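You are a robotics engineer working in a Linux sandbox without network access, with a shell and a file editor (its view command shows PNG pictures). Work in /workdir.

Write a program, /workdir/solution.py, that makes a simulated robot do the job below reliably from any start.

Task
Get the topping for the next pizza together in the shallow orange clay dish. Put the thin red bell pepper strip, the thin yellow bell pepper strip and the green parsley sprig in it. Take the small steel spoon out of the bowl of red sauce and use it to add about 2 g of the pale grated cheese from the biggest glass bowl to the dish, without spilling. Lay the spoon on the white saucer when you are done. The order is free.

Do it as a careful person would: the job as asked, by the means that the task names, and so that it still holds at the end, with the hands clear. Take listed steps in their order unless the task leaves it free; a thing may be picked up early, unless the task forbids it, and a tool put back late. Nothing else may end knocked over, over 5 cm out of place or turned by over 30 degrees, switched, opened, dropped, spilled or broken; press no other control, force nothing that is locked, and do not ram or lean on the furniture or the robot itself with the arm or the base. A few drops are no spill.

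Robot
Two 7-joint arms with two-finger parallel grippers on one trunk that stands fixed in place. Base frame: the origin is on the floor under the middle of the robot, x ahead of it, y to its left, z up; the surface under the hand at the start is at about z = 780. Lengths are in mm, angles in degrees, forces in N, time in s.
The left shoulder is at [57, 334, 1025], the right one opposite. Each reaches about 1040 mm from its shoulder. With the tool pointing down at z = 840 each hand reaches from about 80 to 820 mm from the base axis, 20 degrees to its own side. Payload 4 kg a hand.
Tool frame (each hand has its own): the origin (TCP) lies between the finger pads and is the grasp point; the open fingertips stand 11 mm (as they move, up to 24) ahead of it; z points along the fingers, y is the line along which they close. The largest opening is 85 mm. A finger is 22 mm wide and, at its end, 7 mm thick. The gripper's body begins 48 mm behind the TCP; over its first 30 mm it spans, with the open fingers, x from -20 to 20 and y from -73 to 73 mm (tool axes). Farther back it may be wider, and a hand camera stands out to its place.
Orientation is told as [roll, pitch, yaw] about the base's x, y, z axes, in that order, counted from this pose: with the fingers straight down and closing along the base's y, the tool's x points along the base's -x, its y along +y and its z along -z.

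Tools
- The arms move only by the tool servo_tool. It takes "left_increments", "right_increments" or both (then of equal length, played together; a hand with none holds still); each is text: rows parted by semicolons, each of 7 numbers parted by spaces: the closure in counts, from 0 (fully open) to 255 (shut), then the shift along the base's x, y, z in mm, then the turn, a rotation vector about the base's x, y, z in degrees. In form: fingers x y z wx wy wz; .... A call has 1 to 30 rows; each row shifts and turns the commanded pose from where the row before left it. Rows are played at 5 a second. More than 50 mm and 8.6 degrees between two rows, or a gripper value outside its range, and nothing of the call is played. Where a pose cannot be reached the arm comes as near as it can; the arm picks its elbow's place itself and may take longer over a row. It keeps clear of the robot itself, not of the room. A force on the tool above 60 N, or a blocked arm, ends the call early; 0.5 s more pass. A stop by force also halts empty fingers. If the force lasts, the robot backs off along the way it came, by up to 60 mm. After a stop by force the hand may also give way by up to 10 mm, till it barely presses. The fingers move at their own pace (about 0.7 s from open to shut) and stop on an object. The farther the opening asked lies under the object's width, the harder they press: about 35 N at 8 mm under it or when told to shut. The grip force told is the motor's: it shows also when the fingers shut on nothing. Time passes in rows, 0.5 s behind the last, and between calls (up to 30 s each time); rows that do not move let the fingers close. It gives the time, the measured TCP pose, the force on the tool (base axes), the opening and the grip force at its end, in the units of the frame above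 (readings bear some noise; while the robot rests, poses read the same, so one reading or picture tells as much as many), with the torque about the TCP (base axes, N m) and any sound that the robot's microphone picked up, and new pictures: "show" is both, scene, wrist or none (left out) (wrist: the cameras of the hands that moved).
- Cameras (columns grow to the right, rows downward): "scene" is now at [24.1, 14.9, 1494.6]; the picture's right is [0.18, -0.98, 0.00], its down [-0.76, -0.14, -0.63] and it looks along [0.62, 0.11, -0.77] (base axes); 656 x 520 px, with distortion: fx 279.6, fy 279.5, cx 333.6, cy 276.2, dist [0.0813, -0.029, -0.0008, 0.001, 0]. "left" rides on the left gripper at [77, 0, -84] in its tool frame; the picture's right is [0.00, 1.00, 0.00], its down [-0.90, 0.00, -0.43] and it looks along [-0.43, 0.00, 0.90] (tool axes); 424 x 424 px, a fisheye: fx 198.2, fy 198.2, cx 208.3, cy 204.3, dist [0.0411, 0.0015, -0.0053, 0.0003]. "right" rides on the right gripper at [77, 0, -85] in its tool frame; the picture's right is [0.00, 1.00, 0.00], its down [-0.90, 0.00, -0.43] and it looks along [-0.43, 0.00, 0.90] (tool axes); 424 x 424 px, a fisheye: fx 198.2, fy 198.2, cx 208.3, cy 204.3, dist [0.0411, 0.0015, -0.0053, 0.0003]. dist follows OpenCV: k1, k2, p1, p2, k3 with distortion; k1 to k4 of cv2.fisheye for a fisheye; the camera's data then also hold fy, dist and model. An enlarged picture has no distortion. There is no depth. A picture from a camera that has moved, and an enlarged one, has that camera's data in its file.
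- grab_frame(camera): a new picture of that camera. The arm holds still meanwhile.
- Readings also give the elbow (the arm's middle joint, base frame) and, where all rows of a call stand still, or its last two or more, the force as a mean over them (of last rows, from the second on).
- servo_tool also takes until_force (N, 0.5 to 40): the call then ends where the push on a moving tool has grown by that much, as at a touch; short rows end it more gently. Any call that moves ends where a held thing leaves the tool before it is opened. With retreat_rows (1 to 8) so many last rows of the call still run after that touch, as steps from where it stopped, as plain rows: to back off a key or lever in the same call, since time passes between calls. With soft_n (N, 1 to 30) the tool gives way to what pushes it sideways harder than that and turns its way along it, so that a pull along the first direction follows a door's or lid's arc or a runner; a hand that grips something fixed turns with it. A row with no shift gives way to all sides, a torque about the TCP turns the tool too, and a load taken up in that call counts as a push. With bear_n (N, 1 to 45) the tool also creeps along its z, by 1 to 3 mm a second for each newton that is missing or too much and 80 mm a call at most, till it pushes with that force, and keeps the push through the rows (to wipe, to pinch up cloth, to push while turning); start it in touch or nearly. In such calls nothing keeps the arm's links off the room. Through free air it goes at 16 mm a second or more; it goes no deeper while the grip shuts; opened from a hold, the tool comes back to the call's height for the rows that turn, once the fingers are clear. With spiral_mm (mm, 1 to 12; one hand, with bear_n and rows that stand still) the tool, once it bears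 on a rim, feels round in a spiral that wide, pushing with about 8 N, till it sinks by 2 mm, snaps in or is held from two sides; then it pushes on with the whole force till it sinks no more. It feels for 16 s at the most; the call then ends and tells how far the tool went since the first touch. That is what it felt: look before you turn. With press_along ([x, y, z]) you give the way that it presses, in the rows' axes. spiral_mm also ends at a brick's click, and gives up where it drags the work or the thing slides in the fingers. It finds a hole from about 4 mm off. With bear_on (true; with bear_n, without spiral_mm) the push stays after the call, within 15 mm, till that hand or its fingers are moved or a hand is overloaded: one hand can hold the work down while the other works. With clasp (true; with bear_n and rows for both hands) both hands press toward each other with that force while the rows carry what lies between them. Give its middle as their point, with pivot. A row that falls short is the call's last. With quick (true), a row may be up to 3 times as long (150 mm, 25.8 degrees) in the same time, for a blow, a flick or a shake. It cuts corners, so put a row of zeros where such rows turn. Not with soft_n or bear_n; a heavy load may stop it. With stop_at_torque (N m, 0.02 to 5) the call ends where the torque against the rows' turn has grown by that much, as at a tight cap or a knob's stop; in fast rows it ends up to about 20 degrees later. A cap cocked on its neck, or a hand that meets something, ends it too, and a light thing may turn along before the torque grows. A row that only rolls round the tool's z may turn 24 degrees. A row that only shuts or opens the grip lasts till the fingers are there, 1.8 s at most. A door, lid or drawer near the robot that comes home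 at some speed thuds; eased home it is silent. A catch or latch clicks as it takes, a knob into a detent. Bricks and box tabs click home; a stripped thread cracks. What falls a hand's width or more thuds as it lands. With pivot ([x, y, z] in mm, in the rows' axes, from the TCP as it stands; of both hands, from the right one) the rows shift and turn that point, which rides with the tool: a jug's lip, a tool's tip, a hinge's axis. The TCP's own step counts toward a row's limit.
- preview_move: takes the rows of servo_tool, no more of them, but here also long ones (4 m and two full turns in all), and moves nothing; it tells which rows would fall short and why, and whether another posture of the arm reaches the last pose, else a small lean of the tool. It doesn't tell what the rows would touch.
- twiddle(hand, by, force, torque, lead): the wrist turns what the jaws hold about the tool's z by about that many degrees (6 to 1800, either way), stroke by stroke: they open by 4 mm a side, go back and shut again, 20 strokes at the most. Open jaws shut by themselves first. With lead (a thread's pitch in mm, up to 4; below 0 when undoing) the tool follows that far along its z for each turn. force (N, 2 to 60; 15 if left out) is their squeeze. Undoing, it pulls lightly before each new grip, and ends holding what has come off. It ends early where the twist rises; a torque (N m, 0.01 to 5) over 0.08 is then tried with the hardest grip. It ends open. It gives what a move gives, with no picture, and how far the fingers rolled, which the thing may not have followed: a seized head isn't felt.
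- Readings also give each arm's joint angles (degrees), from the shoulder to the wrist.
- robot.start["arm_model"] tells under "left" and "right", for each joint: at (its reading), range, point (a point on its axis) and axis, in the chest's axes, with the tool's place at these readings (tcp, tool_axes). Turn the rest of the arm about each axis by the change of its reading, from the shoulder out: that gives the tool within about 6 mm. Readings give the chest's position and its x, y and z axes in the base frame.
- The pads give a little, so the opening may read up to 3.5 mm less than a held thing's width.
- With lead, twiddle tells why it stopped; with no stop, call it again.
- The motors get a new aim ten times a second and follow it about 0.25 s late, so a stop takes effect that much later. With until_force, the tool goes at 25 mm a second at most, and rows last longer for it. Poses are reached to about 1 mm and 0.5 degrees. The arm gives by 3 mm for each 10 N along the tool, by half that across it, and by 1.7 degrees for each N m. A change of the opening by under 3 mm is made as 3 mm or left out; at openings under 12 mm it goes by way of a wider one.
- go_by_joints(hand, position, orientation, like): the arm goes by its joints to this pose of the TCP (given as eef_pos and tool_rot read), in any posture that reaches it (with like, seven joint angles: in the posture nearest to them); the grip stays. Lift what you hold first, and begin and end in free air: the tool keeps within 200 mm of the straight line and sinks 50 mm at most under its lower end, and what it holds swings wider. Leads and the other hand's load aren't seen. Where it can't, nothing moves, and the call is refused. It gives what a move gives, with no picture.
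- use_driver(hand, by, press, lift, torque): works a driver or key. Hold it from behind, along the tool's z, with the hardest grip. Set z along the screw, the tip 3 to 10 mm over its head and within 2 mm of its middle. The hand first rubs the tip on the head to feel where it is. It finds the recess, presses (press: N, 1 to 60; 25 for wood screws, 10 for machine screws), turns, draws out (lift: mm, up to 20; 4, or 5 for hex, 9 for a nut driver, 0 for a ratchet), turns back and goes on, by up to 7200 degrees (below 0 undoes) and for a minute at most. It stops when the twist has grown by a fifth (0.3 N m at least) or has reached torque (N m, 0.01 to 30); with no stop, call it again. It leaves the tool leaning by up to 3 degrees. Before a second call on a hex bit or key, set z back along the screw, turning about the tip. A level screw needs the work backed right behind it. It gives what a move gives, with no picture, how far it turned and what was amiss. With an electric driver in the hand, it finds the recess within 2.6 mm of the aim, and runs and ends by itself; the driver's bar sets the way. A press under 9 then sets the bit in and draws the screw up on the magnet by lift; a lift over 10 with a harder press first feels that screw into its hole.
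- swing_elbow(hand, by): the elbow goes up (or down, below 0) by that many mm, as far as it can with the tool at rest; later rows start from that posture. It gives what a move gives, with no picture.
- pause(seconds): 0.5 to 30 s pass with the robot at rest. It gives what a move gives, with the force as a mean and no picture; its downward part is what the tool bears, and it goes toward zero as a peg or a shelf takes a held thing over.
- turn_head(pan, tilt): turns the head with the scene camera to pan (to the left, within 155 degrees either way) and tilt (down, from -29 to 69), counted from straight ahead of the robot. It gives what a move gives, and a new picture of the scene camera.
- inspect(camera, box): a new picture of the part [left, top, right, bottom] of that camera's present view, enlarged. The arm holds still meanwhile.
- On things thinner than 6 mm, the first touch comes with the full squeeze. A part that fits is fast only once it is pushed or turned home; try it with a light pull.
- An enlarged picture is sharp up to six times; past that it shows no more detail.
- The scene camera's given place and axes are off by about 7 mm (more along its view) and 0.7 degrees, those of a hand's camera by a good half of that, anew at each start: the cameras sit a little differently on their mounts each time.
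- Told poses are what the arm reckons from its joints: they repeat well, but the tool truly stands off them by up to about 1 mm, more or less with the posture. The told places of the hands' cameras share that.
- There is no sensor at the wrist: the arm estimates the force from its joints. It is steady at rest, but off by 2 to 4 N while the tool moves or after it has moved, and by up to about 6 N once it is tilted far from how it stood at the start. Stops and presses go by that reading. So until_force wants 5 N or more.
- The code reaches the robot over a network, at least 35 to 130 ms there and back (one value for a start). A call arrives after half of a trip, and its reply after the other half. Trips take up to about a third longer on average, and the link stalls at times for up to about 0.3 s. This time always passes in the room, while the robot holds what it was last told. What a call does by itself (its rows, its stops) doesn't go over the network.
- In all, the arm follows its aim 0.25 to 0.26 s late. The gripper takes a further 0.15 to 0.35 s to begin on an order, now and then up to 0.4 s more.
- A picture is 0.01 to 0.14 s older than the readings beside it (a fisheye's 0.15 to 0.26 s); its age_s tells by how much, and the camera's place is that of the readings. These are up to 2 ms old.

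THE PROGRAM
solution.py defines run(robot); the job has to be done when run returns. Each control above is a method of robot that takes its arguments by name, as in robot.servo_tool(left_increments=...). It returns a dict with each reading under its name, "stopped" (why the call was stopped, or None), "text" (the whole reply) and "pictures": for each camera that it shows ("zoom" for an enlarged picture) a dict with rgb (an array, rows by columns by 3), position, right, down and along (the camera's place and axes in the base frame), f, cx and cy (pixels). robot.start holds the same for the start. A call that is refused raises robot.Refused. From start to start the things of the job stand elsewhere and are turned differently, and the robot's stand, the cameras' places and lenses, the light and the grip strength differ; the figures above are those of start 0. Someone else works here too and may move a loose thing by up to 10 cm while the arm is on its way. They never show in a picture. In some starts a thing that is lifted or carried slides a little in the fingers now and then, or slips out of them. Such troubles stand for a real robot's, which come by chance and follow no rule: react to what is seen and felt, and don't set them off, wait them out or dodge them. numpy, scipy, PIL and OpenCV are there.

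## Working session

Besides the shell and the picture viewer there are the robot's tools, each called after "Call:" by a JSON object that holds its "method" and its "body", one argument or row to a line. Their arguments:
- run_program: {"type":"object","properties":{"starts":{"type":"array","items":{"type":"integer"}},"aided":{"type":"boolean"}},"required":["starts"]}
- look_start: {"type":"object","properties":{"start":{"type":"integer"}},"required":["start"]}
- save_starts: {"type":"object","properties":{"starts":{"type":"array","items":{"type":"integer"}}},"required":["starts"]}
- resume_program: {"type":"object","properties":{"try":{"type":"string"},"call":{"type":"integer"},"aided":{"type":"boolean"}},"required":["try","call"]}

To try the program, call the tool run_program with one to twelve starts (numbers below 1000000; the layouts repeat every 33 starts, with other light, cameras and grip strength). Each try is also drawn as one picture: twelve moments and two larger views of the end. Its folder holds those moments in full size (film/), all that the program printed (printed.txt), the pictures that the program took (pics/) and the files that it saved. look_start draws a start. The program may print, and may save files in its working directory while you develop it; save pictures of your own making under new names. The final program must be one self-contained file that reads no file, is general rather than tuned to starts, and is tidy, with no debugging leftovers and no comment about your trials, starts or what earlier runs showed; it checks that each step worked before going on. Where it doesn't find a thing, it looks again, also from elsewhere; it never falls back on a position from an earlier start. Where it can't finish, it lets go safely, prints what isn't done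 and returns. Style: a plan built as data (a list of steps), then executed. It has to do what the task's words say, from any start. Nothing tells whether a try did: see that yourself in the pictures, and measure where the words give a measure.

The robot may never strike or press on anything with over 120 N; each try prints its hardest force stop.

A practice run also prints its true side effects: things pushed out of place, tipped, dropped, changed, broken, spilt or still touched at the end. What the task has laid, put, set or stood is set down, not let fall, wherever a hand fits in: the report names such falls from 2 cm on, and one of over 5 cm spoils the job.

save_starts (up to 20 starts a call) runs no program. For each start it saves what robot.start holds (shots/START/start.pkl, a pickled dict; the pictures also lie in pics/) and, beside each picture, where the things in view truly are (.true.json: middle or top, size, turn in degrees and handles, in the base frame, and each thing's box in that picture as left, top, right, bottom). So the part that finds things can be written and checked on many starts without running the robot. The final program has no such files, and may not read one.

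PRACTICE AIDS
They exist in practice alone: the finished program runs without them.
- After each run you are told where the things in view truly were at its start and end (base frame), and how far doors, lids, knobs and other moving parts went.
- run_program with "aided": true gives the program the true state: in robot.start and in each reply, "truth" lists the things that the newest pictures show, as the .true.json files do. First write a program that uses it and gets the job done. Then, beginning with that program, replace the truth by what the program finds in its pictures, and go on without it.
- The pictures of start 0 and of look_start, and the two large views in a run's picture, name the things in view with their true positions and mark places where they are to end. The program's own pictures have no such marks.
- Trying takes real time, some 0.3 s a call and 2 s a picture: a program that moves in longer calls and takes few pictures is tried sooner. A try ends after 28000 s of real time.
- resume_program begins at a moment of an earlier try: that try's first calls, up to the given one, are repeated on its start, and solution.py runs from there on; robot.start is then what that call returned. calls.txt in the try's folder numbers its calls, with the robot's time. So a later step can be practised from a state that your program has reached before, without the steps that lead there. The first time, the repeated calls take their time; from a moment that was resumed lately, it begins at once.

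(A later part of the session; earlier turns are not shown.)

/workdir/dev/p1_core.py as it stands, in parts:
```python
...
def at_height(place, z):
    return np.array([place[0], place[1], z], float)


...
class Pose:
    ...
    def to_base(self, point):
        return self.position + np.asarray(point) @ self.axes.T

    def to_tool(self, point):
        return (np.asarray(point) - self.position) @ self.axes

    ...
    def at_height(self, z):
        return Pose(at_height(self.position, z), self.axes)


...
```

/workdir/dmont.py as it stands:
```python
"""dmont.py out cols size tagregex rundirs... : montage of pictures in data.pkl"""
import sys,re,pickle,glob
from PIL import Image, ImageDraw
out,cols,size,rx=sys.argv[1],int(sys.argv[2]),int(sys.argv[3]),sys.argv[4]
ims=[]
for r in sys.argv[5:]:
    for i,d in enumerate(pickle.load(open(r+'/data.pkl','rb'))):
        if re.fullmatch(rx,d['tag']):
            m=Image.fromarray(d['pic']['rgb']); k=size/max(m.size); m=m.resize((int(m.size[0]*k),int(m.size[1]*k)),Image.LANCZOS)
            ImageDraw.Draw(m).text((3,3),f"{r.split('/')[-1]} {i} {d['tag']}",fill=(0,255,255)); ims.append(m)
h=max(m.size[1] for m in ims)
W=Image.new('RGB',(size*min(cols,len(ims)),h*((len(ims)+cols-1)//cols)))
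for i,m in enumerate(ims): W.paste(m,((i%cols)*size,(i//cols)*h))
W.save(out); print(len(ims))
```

View /tmp/m.png

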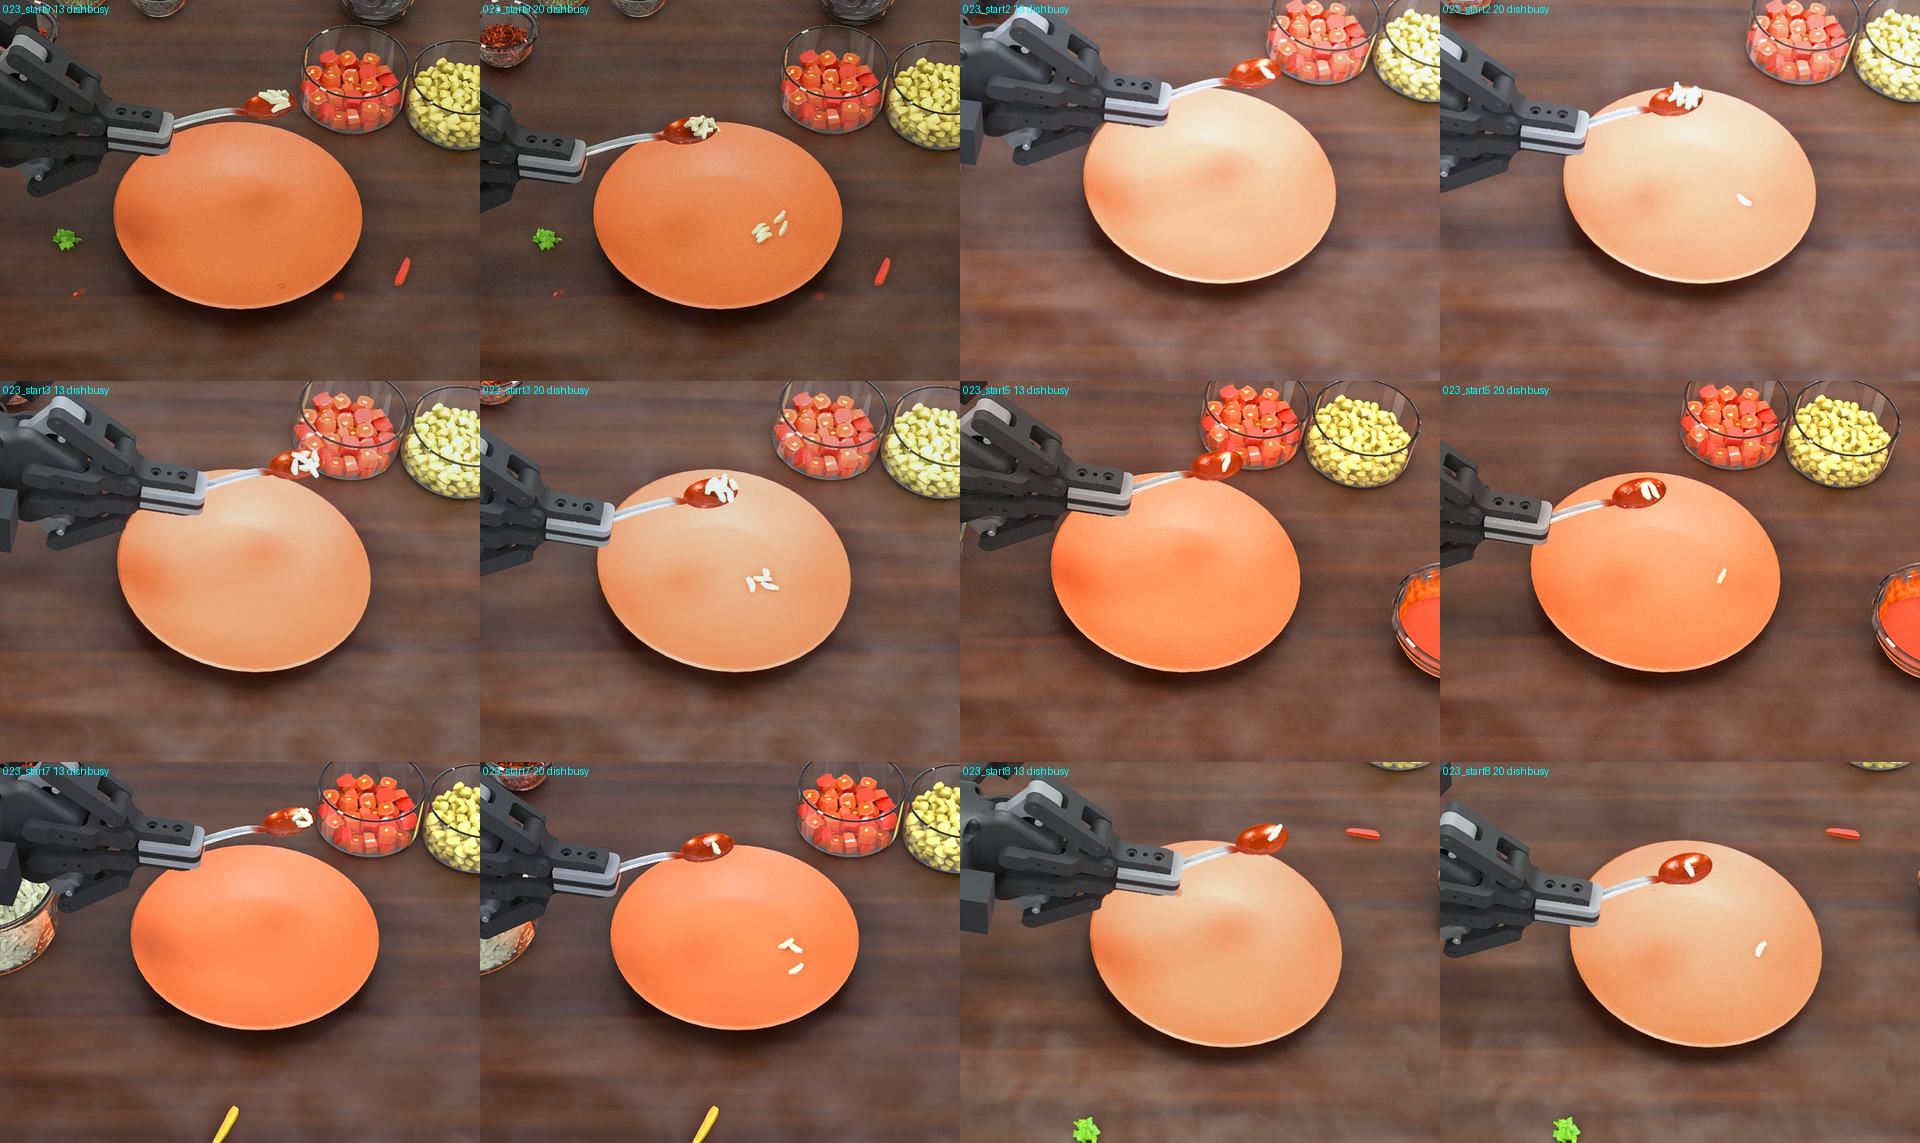

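```bash
cd /workdir
cat > dev/p2_view.py <<'EOF'


# ---------------------------------------------------------------- pictures

class View:
    """A picture and the camera that took it."""

    def __init__(self, picture, shift=np.zeros(3)):
        self.picture = picture
        self.camera = Pose(np.array(picture["position"]) + shift,
                           np.array([picture["right"], picture["down"], picture["along"]]).T)

    def project(self, points):
        picture, k = self.picture, self.picture.get("dist")
        x, y, z = np.moveaxis(self.camera.to_tool(points), -1, 0)
        if picture.get("model") == "fisheye":
            side = np.hypot(x, y) + 1e-9
            scale = np.polyval([k[3], 0, k[2], 0, k[1], 0, k[0], 0, 1, 0], np.arctan2(side, z)) / side
        else:
            scale = 1 / np.maximum(z, 1e-6)
            if k is not None:
                scale = scale * np.polyval([k[4], k[1], k[0], 1], (x * x + y * y) * scale ** 2)
        return np.stack([picture["cx"] + picture["f"] * x * scale,
                         picture["cy"] + picture.get("fy", picture["f"]) * y * scale], -1)

    def sample(self, points):
        """The CIELAB colours seen at a grid of points, and which of the points are in the picture."""
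        pixels = self.project(points).clip(-9, 9999).astype(np.float32)
        rgb = self.picture["rgb"]
        seen = np.all((pixels >= 0) & (pixels <= np.array(rgb.shape[1::-1]) - 1), axis=-1)
        colours = cv2.remap(rgb, pixels, None, cv2.INTER_LINEAR, borderMode=cv2.BORDER_REPLICATE)
        return cv2.cvtColor(colours.astype(np.float32) / 255, cv2.COLOR_RGB2Lab), seen


class Chart:
    """A square of a plane as a view shows it; the plane is level unless axes are given."""

    def __init__(self, view, middle, reach, cell=1.0, axes=np.eye(3)):
        steps = np.arange(-round(reach / cell), round(reach / cell) + 1) * cell
        self.cell = cell
        self.offsets = np.stack(np.meshgrid(steps, steps, indexing="ij"), -1)
        self.points = middle + self.offsets @ axes.T[:2]
        lab, self.seen = view.sample(self.points)
        self.light, self.red, self.yellow = np.moveaxis(lab, -1, 0)
        self.chroma = np.hypot(self.red, self.yellow)
        self.hue = np.degrees(np.arctan2(self.yellow, self.red))
EOF
cat > dev/vload.py <<'EOF'
import pickle,glob,json,re
from PIL import Image
for f in ('p1_core','p2_view'): exec(open(f'/workdir/dev/{f}.py').read())
def datasets(pat='0[2-9]*'):
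    for f in sorted(glob.glob(f'/workdir/runs/{pat}/data.pkl')): yield f.split('/')[-2],pickle.load(open(f,'rb'))
def shots(rx,pat='0[2-9]*'):
    for r,D in datasets(pat):
        for i,d in enumerate(D):
            if re.fullmatch(rx,d['tag']): yield f'{r[1:3]}_{r[9:]}#{i}',d
def lab2rgb(c): return (cv2.cvtColor(np.dstack([c.light,c.red,c.yellow]),cv2.COLOR_Lab2RGB)*255*c.seen[...,None]).astype(np.uint8)
def sheet(ims,cols,size,out='/tmp/m.png'):
    from PIL import ImageDraw
    W=Image.new('RGB',(size*min(cols,len(ims)),size*((len(ims)+cols-1)//cols)))
    for i,(n,m) in enumerate(ims):
        m=Image.fromarray(m); k=size/max(m.size); m=m.resize((int(m.size[0]*k),int(m.size[1]*k)),Image.LANCZOS); ImageDraw.Draw(m).text((2,2),n,fill=(0,255,255)); W.paste(m,((i%cols)*size,(i//cols)*size))
    W.save(out)
EOF
cat > /tmp/col.py <<'EOF'
exec(open('/workdir/dev/vload.py').read())
from collections import defaultdict
S=defaultdict(list)
spec={'clay dish':(795,55),'saucer':(788,45),'grated cheese bowl':(813,28),'pizza sauce bowl':(797,14),'diced tomato bowl':(803,20),'sweetcorn bowl':(800,20),'bell pepper strip23':(784,0),'bell pepper strip32':(784,0),'parsley sprig':(786,0)}
for n,d in shots('tile|dish|sauce110|cheese|saucer|hover.*|count|dishheld'):
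    v=View(d['pic']); cam='scene' if d['side'] is None else 'hand'
    for k,(z,r) in spec.items():
        t=d['truth'].get(k)
        if not t or t['centre'][2]>820: continue
        c=Chart(v,at_height(t['centre'],z),r or 22)
        if not c.seen.all(): continue
        if cam=='hand' and np.linalg.norm(d['aim'][:2]-t['centre'][:2])>30: continue
        if r: m=np.hypot(*np.moveaxis(c.offsets,-1,0))<r
        else:
            if np.linalg.norm(np.array(t['centre'][:2])-d['truth']['clay dish']['centre'][:2])<120: continue
            m=c.chroma>np.sort(c.chroma.ravel())[-100]
            S['table',cam].append([np.median(x[~m]) for x in (c.light,c.chroma,c.hue)])
        S[k,cam].append([np.median(x[m]) for x in (c.light,c.chroma,c.hue)])
for k in sorted(S):
    a=np.array(S[k]); print(k,len(a),*[f'{n}{np.percentile(a[:,i],[0,10,50,90,100]).round().astype(int).tolist()}' for i,n in enumerate('LCh')])
EOF
python3 /tmp/col.py
```

```text
('bell pepper strip23', 'hand') 9 L[45, 48, 57, 60, 62] C[65, 67, 71, 79, 84] h[35, 35, 36, 39, 43]
('bell pepper strip23', 'scene') 5 L[54, 56, 62, 65, 65] C[44, 48, 54, 66, 68] h[31, 32, 35, 37, 38]
('bell pepper strip32', 'hand') 11 L[25, 26, 83, 88, 91] C[14, 14, 63, 66, 73] h[47, 48, 87, 94, 95]
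('bell pepper strip32', 'scene') 10 L[75, 75, 84, 91, 92] C[35, 42, 55, 63, 63] h[86, 86, 93, 104, 104]
('clay dish', 'hand') 40 L[54, 60, 72, 81, 88] C[22, 34, 47, 56, 58] h[46, 47, 52, 59, 73]
('clay dish', 'scene') 26 L[65, 67, 77, 84, 88] C[21, 25, 40, 57, 61] h[52, 52, 61, 71, 81]
('diced tomato bowl', 'scene') 14 L[32, 32, 66, 72, 76] C[11, 11, 41, 53, 55] h[43, 43, 47, 51, 51]
('grated cheese bowl', 'hand') 14 L[79, 80, 97, 99, 99] C[8, 14, 17, 24, 26] h[106, 108, 109, 113, 114]
('grated cheese bowl', 'scene') 13 L[77, 77, 91, 96, 97] C[4, 9, 17, 20, 21] h[101, 106, 114, 123, 127]
('parsley sprig', 'hand') 6 L[62, 64, 70, 76, 81] C[69, 70, 74, 81, 85] h[123, 124, 126, 128, 128]
('parsley sprig', 'scene') 4 L[78, 80, 84, 87, 88] C[70, 73, 81, 83, 84] h[123, 123, 125, 126, 126]
('pizza sauce bowl', 'hand') 7 L[53, 53, 61, 67, 68] C[60, 63, 68, 77, 87] h[41, 42, 43, 45, 46]
('pizza sauce bowl', 'scene') 11 L[50, 50, 53, 61, 66] C[58, 64, 69, 75, 82] h[43, 43, 44, 45, 45]
('saucer', 'hand') 7 L[84, 84, 92, 99, 99] C[1, 1, 3, 6, 7] h[-124, -115, 75, 135, 163]
('saucer', 'scene') 8 L[91, 91, 97, 100, 100] C[0, 0, 3, 4, 4] h[-117, -111, 0, 117, 117]
('sweetcorn bowl', 'scene') 10 L[38, 39, 81, 93, 95] C[13, 13, 30, 42, 42] h[59, 60, 94, 106, 107]
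('table', 'hand') 26 L[23, 27, 33, 44, 64] C[7, 7, 12, 16, 21] h[15, 35, 43, 51, 53]
('table', 'scene') 19 L[28, 33, 40, 46, 52] C[14, 15, 19, 23, 28] h[43, 45, 47, 51, 52]
```

```bash
cd /workdir && cat runs/023_start9/pics/004_scene.json 2>/dev/null | head -c 700; ls runs/023_start9/pics | head -30 | tr '\n' ' '; cat >> dev/vload.py <<'EOF'
def plain(png):
    j=json.load(open(png[:-4]+'.json')); j['rgb']=np.array(Image.open(png).convert('RGB')); return j
def layout(s):
    """truth of a layout from the saved starts and the runs"""
    T={}
    for c in ['scene','left','right']:
        for t in json.load(open(f'/workdir/shots/{s%33}/pics/000_{c}.true.json'))['things']:
            if 'centre' in t and 'size' in t: T[t['name']+(str(int(t['size'][0])) if 'strip' in t['name'] else '')]=t
    for r,D in datasets():
        if int(r.split('start')[1])%33==s%33:
            for k,t in D[0]['truth'].items(): T.setdefault(k,t)
    return T
EOF
python3 - <<'EOF'
exec(open('/workdir/dev/vload.py').read())
ims=[]
for r in sorted(glob.glob('/workdir/runs/01[78]*')+glob.glob('/workdir/runs/02[23]*')):
    f=[f for f in sorted(glob.glob(r+'/pics/*_scene.png')) if '/000_' not in f][0]
    c=Chart(View(plain(f)),np.array([560,0,790.]),560,2); ims.append((r[-10:],lab2rgb(c)[::-1,::-1][110:440]))
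sheet(ims[:9]+ims[-7:],4,480)
EOF
```

```text
{"position": [20.8, -0.1, 1488.8], "right": [-0.0013, -1.0, 0.0], "down": [-0.8185, 0.001, -0.5745], "along": [0.5745, -0.0007, -0.8185], "f": 319.0, "cx": 333.6, "cy": 276.2, "fy": 319.0, "dist": [0.0813, -0.029, -0.0008, 0.001, 0], "model": "radial", "age_s": 0.051}000_left.json 000_left.png 000_right.json 000_right.png 000_scene.json 000_scene.png 004_scene.json 004_scene.png 005_zoom.json 005_zoom.png 006_zoom.json 006_zoom.png 007_zoom.json 007_zoom.png 008_right.json 008_right.png 010_zoom.json 010_zoom.png 012_zoom.json 012_zoom.png 015_left.json 015_left.png 016_zoom.json 016_zoom.png 019_zoom.json 019_zoom.png 020_left.json 020_left.png 021_zoom.json 021_zoom.png 
```

View /tmp/m.png

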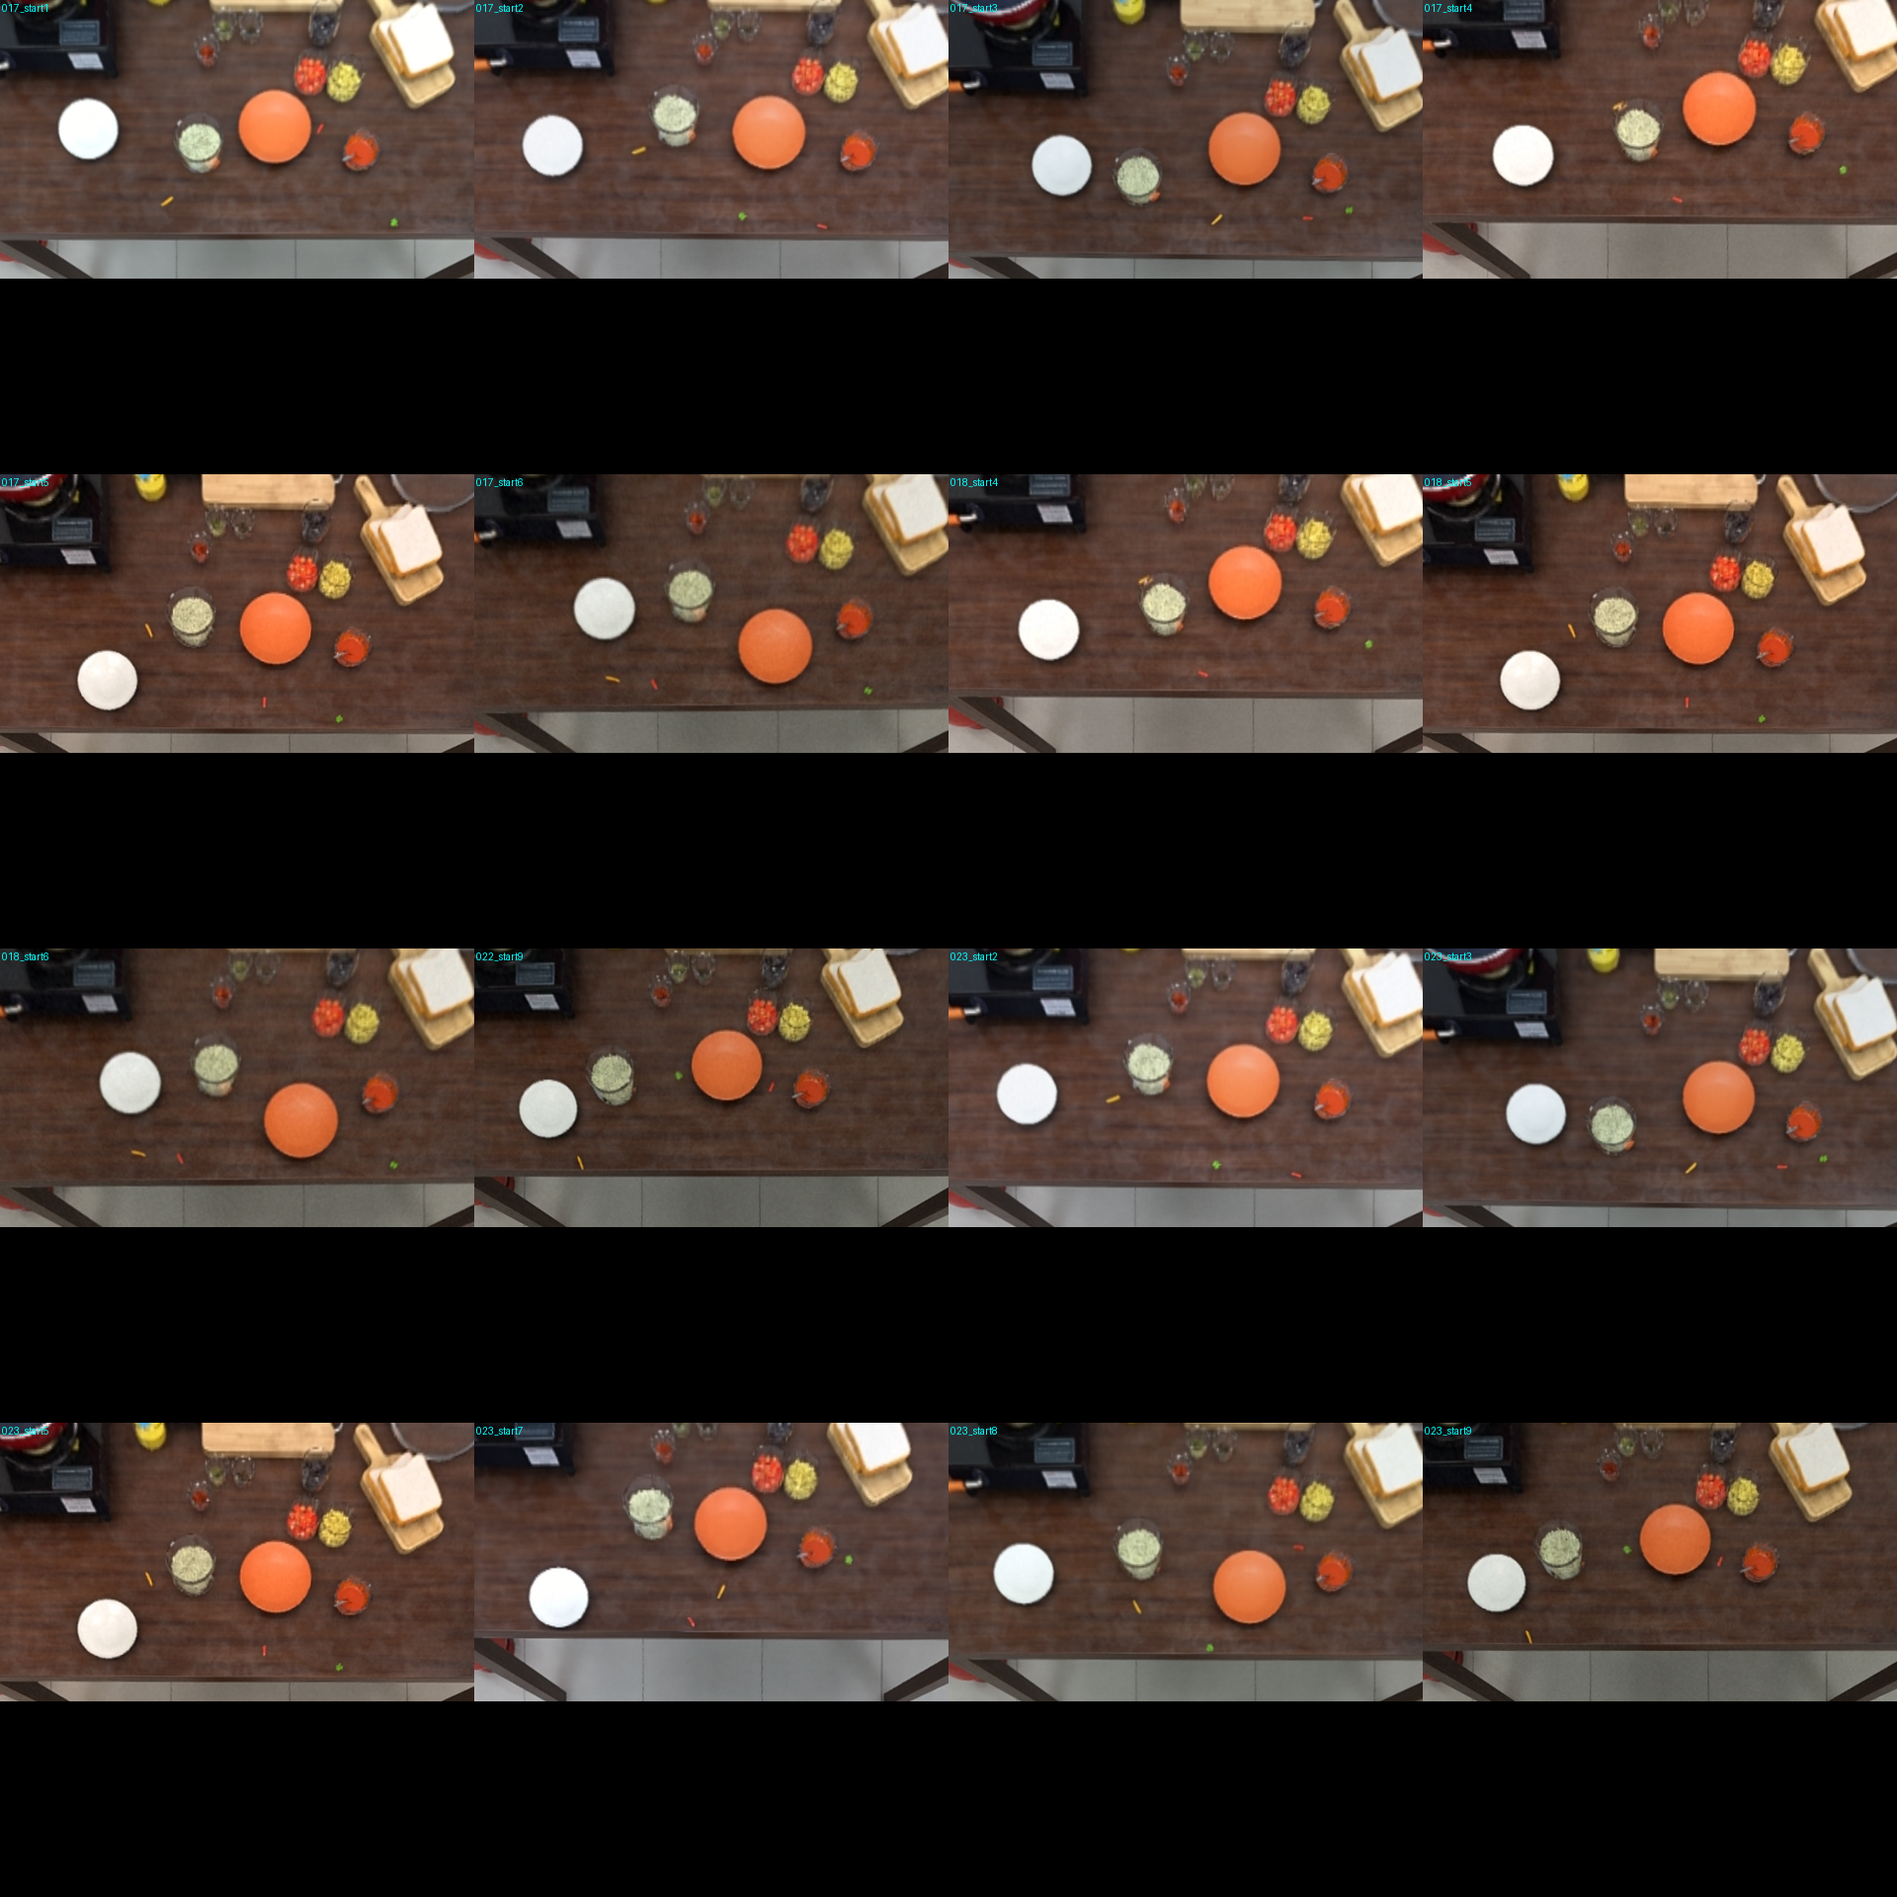

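Call:
{"method": "save_starts", "body": {
  "starts": [33,34,35,36,37,38,39,40,41,42,43,44,45,46,47,48,49,50,51,52]
}}

```text
shots/33: start.pkl, pics/000_scene.true.json, pics/000_right.true.json, pics/000_left.true.json
shots/34: start.pkl, pics/000_scene.true.json, pics/000_right.true.json, pics/000_left.true.json
shots/35: start.pkl, pics/000_scene.true.json, pics/000_right.true.json, pics/000_left.true.json
shots/36: start.pkl, pics/000_scene.true.json, pics/000_right.true.json, pics/000_left.true.json
shots/37: start.pkl, pics/000_scene.true.json, pics/000_right.true.json, pics/000_left.true.json
shots/38: start.pkl, pics/000_scene.true.json, pics/000_right.true.json, pics/000_left.true.json
shots/39: start.pkl, pics/000_scene.true.json, pics/000_right.true.json, pics/000_left.true.json
shots/40: start.pkl, pics/000_scene.true.json, pics/000_right.true.json, pics/000_left.true.json
shots/41: start.pkl, pics/000_scene.true.json, pics/000_right.true.json, pics/000_left.true.json
shots/42: start.pkl, pics/000_scene.true.json, pics/000_right.true.json, pics/000_left.true.json
shots/43: start.pkl, pics/000_scene.true.json, pics/000_right.true.json, pics/000_left.true.json
shots/44: start.pkl, pics/000_scene.true.json, pics/000_right.true.json, pics/000_left.true.json
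shots/45: start.pkl, pics/000_scene.true.json, pics/000_right.true.json, pics/000_left.true.json
shots/46: start.pkl, pics/000_scene.true.json, pics/000_right.true.json, pics/000_left.true.json
shots/47: start.pkl, pics/000_scene.true.json, pics/000_right.true.json, pics/000_left.true.json
shots/48: start.pkl, pics/000_scene.true.json, pics/000_right.true.json, pics/000_left.true.json
shots/49: start.pkl, pics/000_scene.true.json, pics/000_right.true.json, pics/000_left.true.json
shots/50: start.pkl, pics/000_scene.true.json, pics/000_right.true.json, pics/000_left.true.json
shots/51: start.pkl, pics/000_scene.true.json, pics/000_right.true.json, pics/000_left.true.json
shots/52: start.pkl, pics/000_scene.true.json, pics/000_right.true.json, pics/000_left.true.json
```

```bash
cd /workdir && cat > /tmp/col2.py <<'EOF'
exec(open('/workdir/dev/vload.py').read())
from collections import defaultdict
S=defaultdict(list)
spec={'clay dish':(795,55),'saucer':(788,45),'grated cheese bowl':(813,28),'pizza sauce bowl':(797,14),'diced tomato bowl':(803,20),'sweetcorn bowl':(800,20),'bread slice':(820,25)}
for f in glob.glob('/workdir/shots/*/pics/000_*.png'):
    cam='scene' if 'scene' in f else 'hand'; v=View(plain(f))
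    for t in json.load(open(f[:-4]+'.true.json'))['things']:
        if t['name'] in spec and 'centre' in t:
            z,r=spec[t['name']]; c=Chart(v,at_height(t['centre'],z),r)
            if not c.seen.all() or np.linalg.norm(v.camera.position[:2]-t['centre'][:2])>(900 if cam=='scene' else 300): continue
            m=np.hypot(*np.moveaxis(c.offsets,-1,0))<r
            S[t['name'],cam].append([np.median(x[m]) for x in (c.light,c.chroma,c.hue,c.yellow-c.red,np.abs(c.light-cv2.GaussianBlur(c.light,(0,0),4)))])
for k in sorted(S):
    a=np.array(S[k]); print(k,len(a),*[f'{n}{np.percentile(a[:,i],[5,15,50,85,100]).round(1 if n=="T" else 0).tolist()}'.replace('.0','') for i,n in enumerate('LChGT')])
EOF
python3 /tmp/col2.py
```

```text
('bread slice', 'scene') 28 L[15, 19, 87, 93, 100] C[1, 1, 2, 9, 27] h[-140, -101, 70, 89, 144] G[-3, -2, 1, 7, 24] T[0.1, 0.2, 1, 3.1, 5.4]
('clay dish', 'hand') 43 L[62, 64, 70, 73, 78] C[48, 51, 58, 63, 67] h[49, 50, 52, 54, 63] G[7, 7, 10, 12, 21] T[0.1, 0.1, 0.2, 0.4, 0.7]
('clay dish', 'scene') 40 L[56, 59, 63, 69, 72] C[56, 57, 61, 67, 70] h[49, 49, 50, 52, 54] G[6, 6, 8, 10, 14] T[0.1, 0.1, 0.2, 0.2, 0.3]
('diced tomato bowl', 'hand') 8 L[55, 56, 58, 59, 60] C[66, 66, 70, 74, 75] h[43, 44, 44, 45, 45] G[-3, -2, -1, -0, -0] T[1.7, 1.8, 1.9, 2.2, 2.5]
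('diced tomato bowl', 'scene') 36 L[36, 45, 51, 56, 61] C[28, 43, 64, 68, 71] h[40, 41, 43, 44, 119] G[-6, -5, -3, -1, 1] T[1.3, 1.5, 2, 2.5, 4.5]
('grated cheese bowl', 'hand') 38 L[76, 78, 82, 87, 99] C[17, 18, 20, 24, 27] h[98, 103, 111, 119, 138] G[22, 24, 27, 29, 34] T[0.9, 1.2, 1.5, 1.8, 2.5]
('grated cheese bowl', 'scene') 40 L[66, 69, 78, 84, 88] C[15, 17, 20, 23, 26] h[98, 104, 112, 117, 126] G[21, 23, 26, 29, 31] T[1.1, 1.2, 1.6, 2.1, 3.3]
('pizza sauce bowl', 'hand') 40 L[41, 42, 49, 54, 57] C[58, 61, 70, 75, 81] h[42, 43, 43, 44, 44] G[-4, -4, -3, -2, -1] T[0.4, 0.4, 0.7, 1.1, 1.5]
('pizza sauce bowl', 'scene') 40 L[37, 38, 42, 49, 54] C[54, 56, 62, 71, 80] h[42, 42, 43, 44, 45] G[-4, -4, -3, -2, -1] T[0.3, 0.3, 0.5, 1.1, 3.6]
('saucer', 'hand') 29 L[89, 93, 96, 100, 100] C[0, 1, 2, 5, 9] h[-161, -147, 0, 110, 144] G[-3, -1, 1, 4, 6] T[0.1, 0.1, 0.2, 0.3, 0.5]
('saucer', 'scene') 38 L[85, 86, 94, 100, 100] C[0, 1, 3, 5, 10] h[-161, -131, 64, 129, 167] G[-2, -0, 2, 5, 9] T[0.1, 0.1, 0.2, 0.3, 0.3]
('sweetcorn bowl', 'hand') 11 L[73, 77, 80, 85, 89] C[53, 54, 57, 58, 63] h[90, 91, 96, 97, 100] G[56, 57, 61, 65, 69] T[1.6, 1.8, 2.1, 2.4, 2.5]
('sweetcorn bowl', 'scene') 38 L[53, 65, 73, 82, 88] C[31, 44, 50, 56, 57] h[88, 92, 96, 98, 133] G[29, 47, 55, 60, 65] T[1.6, 1.9, 3, 4.1, 4.9]
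```

```bash
cd /workdir && cat > dev/p2_find.py <<'EOF'


# ---------------------------------------------------------------- finding things

def ramp(value, zero, one):
    return np.clip((value - zero) / (one - zero), 0, 1)


def hued(chart, low, high):
    return ramp(chart.hue, low - 3, low + 1) * ramp(chart.hue, high + 3, high - 1)


def clay_tint(chart):
    return hued(chart, 45, 80) * ramp(chart.light + chart.chroma, 80, 100) * ramp(chart.chroma, 16, 24)


def china_tint(chart):
    return ramp(chart.light, 62, 78) * ramp(chart.chroma, 16, 11)


def cheese_tint(chart):
    return ramp(chart.light, 45, 62) * ramp(chart.yellow - chart.red, 9, 16) * ramp(chart.chroma, 42, 33) \
        * hued(chart, 85, 150)


def sauce_tint(chart):
    grain = cv2.GaussianBlur(np.abs(chart.light - chart.blurred(chart.light, 4)), (0, 0), 2 / chart.cell)
    return hued(chart, 36, 47) * ramp(chart.chroma, 40, 52) * ramp(grain, 4, 1)


@dataclass(eq=False)
class Vessel:
    """A round vessel, known by a disc of one tint: its own face or what it holds."""
    name: str
    radius: float
    rim: float
    floor: float
    disc_radius: float
    disc_height: float
    tint: callable
    place: np.ndarray = None

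    def find(self, view, middle, reach):
        """The middle of the best disc within reach of a point, and how well it fits, up to 1."""
        for cell in (3.0, 1.0):
            chart = Chart(view, at_height(middle, self.disc_height), reach + self.disc_radius + 16, cell)
            span = round((self.disc_radius + 15) / cell)
            beyond = np.hypot(*np.mgrid[-span:span + 1, -span:span + 1]) * cell - self.disc_radius
            inside, ring = ramp(beyond, 0, -cell), ramp(beyond, 0, cell) * (beyond < 14)
            edge = inside * (beyond > -14)
            kernel = (inside / inside.sum() + edge / edge.sum()) / 2 - ring / ring.sum()
            fit = cv2.filter2D((self.tint(chart) * chart.seen).astype(np.float32), -1, kernel)
            fit[np.abs(chart.offsets).max(-1) > reach] = 0
            middle, reach = chart.points[np.unravel_index(fit.argmax(), fit.shape)], 5
        return middle, fit.max()


def make_vessels():
    return (Vessel("clay dish", 84, 806, 785, 83, 805, clay_tint),
            Vessel("saucer", 70, 797, 784, 69, 796, china_tint),
            Vessel("cheese bowl", 56, 833, 813, 46, 814, cheese_tint),
            Vessel("sauce bowl", 43, 818, 797, 31, 797, sauce_tint))


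FINGERTIP_EDGE = np.array([11.0, 0.0, 24.2])


def find_fingertips(view, tool):
    """How far off the view shows the fingertips, which stand before a plain ground; in the tool frame."""
    sight = FINGERTIP_EDGE - tool.to_tool(view.camera.position)
    across = np.cross([0, 1, 0], sight) / np.hypot(sight[0], sight[2])
    axes = np.array([across, [0, 1, 0], np.cross(across, [0, 1, 0])]).T
    chart = Chart(view, tool.to_base(FINGERTIP_EDGE), 25, 0.125, tool.axes @ axes)
    lab = np.dstack([chart.light, chart.red, chart.yellow])
    ground = np.median(lab[chart.seen & (chart.offsets[..., 0] > 12)], axis=0)
    fingers = (np.linalg.norm(lab - ground, axis=-1) > 32) & chart.seen & (np.abs(chart.offsets[..., 0]) < 14)
    rows = np.flatnonzero(fingers.sum(1) * chart.cell > 8)
    if len(rows) == 0:
        return None
    tips = chart.offsets[rows[-12:-4]][fingers[rows[-12:-4]]]
    error = np.array([chart.offsets[rows[-1], 0, 0], (tips[:, 1].min() + tips[:, 1].max()) / 2, 0])
    return axes @ error if 27 < np.ptp(tips[:, 1]) < 34 else None
EOF
python3 - <<'EOF'
s=open('/workdir/dev/p2_view.py').read()
s+='''
    def blurred(self, image, width):
        return cv2.GaussianBlur(image, (0, 0), width / self.cell)
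'''
open('/workdir/dev/p2_view.py','w').write(s)
s=open('/workdir/dev/vload.py').read()
s=s.replace("('p1_core','p2_view')","('p1_core','p2_view','p2_find')")
s+='''
def calib(D):
    E={}
    for d in D:
        if d['tag']=='fingers': E[d['side']]=find_fingertips(View(d['pic']),Pose(*d['pose']))
    return E
def cview(d,E): return View(d['pic'],-d['pose'][1]@E[d['side']]) if d['side'] else View(d['pic'])
NAMES=['clay dish','saucer','grated cheese bowl','pizza sauce bowl']
'''
open('/workdir/dev/vload.py','w').write(s)
EOF
cat > /tmp/t1.py <<'EOF'
exec(open('/workdir/dev/vload.py').read())
import time
V=make_vessels(); t0=time.time()
fs=[[f for f in sorted(glob.glob(r+'/pics/*_scene.png')) if '/000_' not in f][0] for r in sorted(glob.glob('/workdir/runs/01[78]*')+glob.glob('/workdir/runs/023*'))][::2]+sorted(glob.glob('/workdir/shots/*/pics/000_scene.png'))
for f in fs:
    s=int(re.search(r'(start|shots/)(\d+)',f)[2]); T=layout(s); v=View(plain(f)); out=[]
    for ve,n in zip(V,NAMES):
        p,q=ve.find(v,[560,0],620); e=(p[:2]-T[n]['centre'][:2]) if n in T else np.array([999,999])
        out.append('%4d%4d %.2f%s'%(*e,q,' !' if np.abs(e).max()>35 else '  '))
    print('%3d'%s,'|'.join(out))
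print((time.time()-t0)/len(fs))
for r,D in datasets(): print(r,{k:v.round(1) if v is not None else None for k,v in calib(D).items()})
EOF
python3 /tmp/t1.py
```

```text
  1   -1   3 0.99  |  -2  -2 0.98  |   0   1 0.79  |   5   0 0.74  
  3   -3   3 0.95  |   3  -1 0.98  |   4   2 0.89  |   0   3 0.74  
  5   -3  21 0.97  |   2  15 0.99  |  -3  16 0.73  |   2  20 0.63  
  4   -9   2 0.96  |  -6   4 0.96  |  -4   4 0.75  |  -3  -5 0.69  
  6   11  11 0.97  |   8  15 0.97  |  16  13 0.78  |  18   5 0.76  
  8    6  -4 0.98  |   7  -9 0.98  |  11  -5 0.71  |  10  -7 0.75  
  2   -1   0 0.98  |   4  -4 0.98  |   2  -1 0.69  |   4  -4 0.73  
  5   -3  21 0.97  |   2  15 0.99  |  -3  16 0.72  |   2  21 0.63  
  8    6  -4 0.98  |   7  -9 0.99  |  12  -5 0.71  |  10  -6 0.74  
  0   19   1 0.92  |  13   5 0.97  |  18   4 0.83  |  24  -5 0.71  
  1    0   2 0.99  |  -2  -2 0.98  |   2   0 0.80  |   6   0 0.75  
 10   -1  -2 0.94  |  -3  -1 0.98  |   2   0 0.83  |   4  -8 0.68  
 11  -14  11 0.87  | 999 999 0.94 !|  -7   2 0.74  |  -7  14 0.67  
 12   27 -16 0.75  |  20  -6 0.89  |  29  -9 0.75  |  32 -29 0.68  
 13  -11   5 0.89  | -13   3 0.99  |  -9   5 0.73  |  -3  -1 0.76  
 14    2  -3 0.90  |   4   3 0.96  | 301-218 0.30 !|   4  -9 0.76  
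 15    3  -4 0.96  |   9  -7 0.97  |   9  -5 0.85  |   7  -4 0.73  
 16  -16  12 0.88  | -18   2 0.95  | -19   8 0.69  |  -5  11 0.73  
 17  -10   4 0.99  | -12  -1 0.99  | -14   0 0.73  |  -4   3 0.70  
 18    7   4 0.82  |   6  15 0.85  |   9   8 0.76  |  10  -3 0.73  
 19   -4  -4 0.94  |  -4  -2 0.97  |   5   0 0.67  |   3  -9 0.75  
  2    0  -1 0.98  |   4  -4 0.98  |   1  -2 0.71  |   5  -5 0.73  
  3   -1   2 0.95  |   4  -3 0.98  |   6   0 0.90  |   3   2 0.73  
 33    0   6 0.98  |   1   2 0.99  |   5   5 0.79  |   5   4 0.76  
 34    0  -3 0.98  |  -6  -5 0.99  |  -2  -4 0.80  |   8  -8 0.75  
 35    9  -5 0.97  |   3  -6 0.98  |  13  -2 0.69  |  15  -9 0.69  
 36   -6  10 0.96  |  -6   6 0.99  |  -2   8 0.90  |   1   5 0.79  
 37    4   0 0.98  |  -1  -1 0.99  |   8   1 0.73  |  12  -7 0.68  
 38   -3   0 0.98  |  -6  -4 0.99  |   0  -2 0.73  |   2  -3 0.72  
 39   -7  -6 0.98  |  -3 -10 0.99  |   1  -9 0.73  |  -3 -13 0.74  
  4  -10   3 0.97  |  -7   4 0.97  |  -4   4 0.79  |  -5  -4 0.74  
 40   13   1 0.83  |   7   8 0.90  |  11   2 0.61  |  17  -6 0.68  
 41    2  -3 0.97  |   0  -1 0.98  |   7   0 0.72  |   9 -10 0.79  
 42  -20   5 0.97  | -18  -2 0.98  | -16   1 0.66  | -12   2 0.72  
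 43  -13   0 0.92  | -14   1 0.96  | -10  -1 0.84  |  -7  -5 0.75  
 44   20  -5 0.84  | 999 999 0.85 !|  20   4 0.83  |  24 -14 0.76  
 45   10  -4 0.97  |  12  -7 0.98  |  12  -4 0.84  |  14  -9 0.75  
 46    0  11 0.96  |  -4  14 0.93  |   4  12 0.81  |   7   3 0.74  
 47   -3   3 0.99  |  -1  -3 0.99  |   3   0 0.72  |   0   0 0.69  
 48    2   0 0.97  |  -4   2 0.99  |   3   2 0.86  |   8 -10 0.70  
 49  -10   0 0.88  | -16  -3 0.97  | -10   2 0.68  |  -2  -9 0.66  
  5   -9  21 0.94  |  -4  14 0.97  | -10  15 0.73  |  -3  21 0.75  
 50   -2   0 0.98  |  -4  -3 0.98  |  -6  -2 0.71  |   5  -3 0.72  
 51  -17   2 0.95  | -14   3 0.97  | -15   1 0.79  | -12  -2 0.72  
 52   -7  -2 0.97  |  -3  -3 0.97  |   1   0 0.71  |  -2  -6 0.76  
  6   13  11 0.94  |  10  14 0.97  |  18  12 0.80  |  22   4 0.81  
  7    8  -6 0.96  |  10 -10 0.99  |   2 -11 0.54  |  14  -8 0.72  
  8    4  -5 0.97  |   4 -11 0.98  |  10  -6 0.68  |   9  -9 0.73  
  9  -28   1 0.75  | -29 -10 0.85  | -29  -5 0.66  | -21   6 0.65  
0.2980938006420525
022_start0 {'right': array([-1.8, -0.4, -1.1]), 'left': array([-5.9, -3.8, -3.6])}
022_start9 {'right': array([-2.5, -1.4, -1.5])}
023_start2 {'right': array([3.5, 0.1, 2.2]), 'left': array([1.5, 0.2, 0.9])}
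023_start3 {'right': array([-4. ,  0.9, -2.4]), 'left': array([1.4, 2. , 0.8])}
023_start5 {'right': array([-1.3,  4.3, -0.8]), 'left': array([ 0.1, -1.2,  0.1])}
023_start7 {'right': array([ 1.6, -0.2,  1. ]), 'left': None}
023_start8 {'right': array([-5.3, -1.7, -3.1]), 'left': array([-1.1,  2.2, -0.7])}
023_start9 {'right': array([-2.3, -1.1, -1.4]), 'left': array([-4.6,  0.4, -2.8])}
```

```bash
cd /workdir && python3 dmont.py /tmp/m.png 8 235 'fingers|sauce45' runs/022_start0 runs/023_start{9,2,3,5,7,8}
```

```text
21
```

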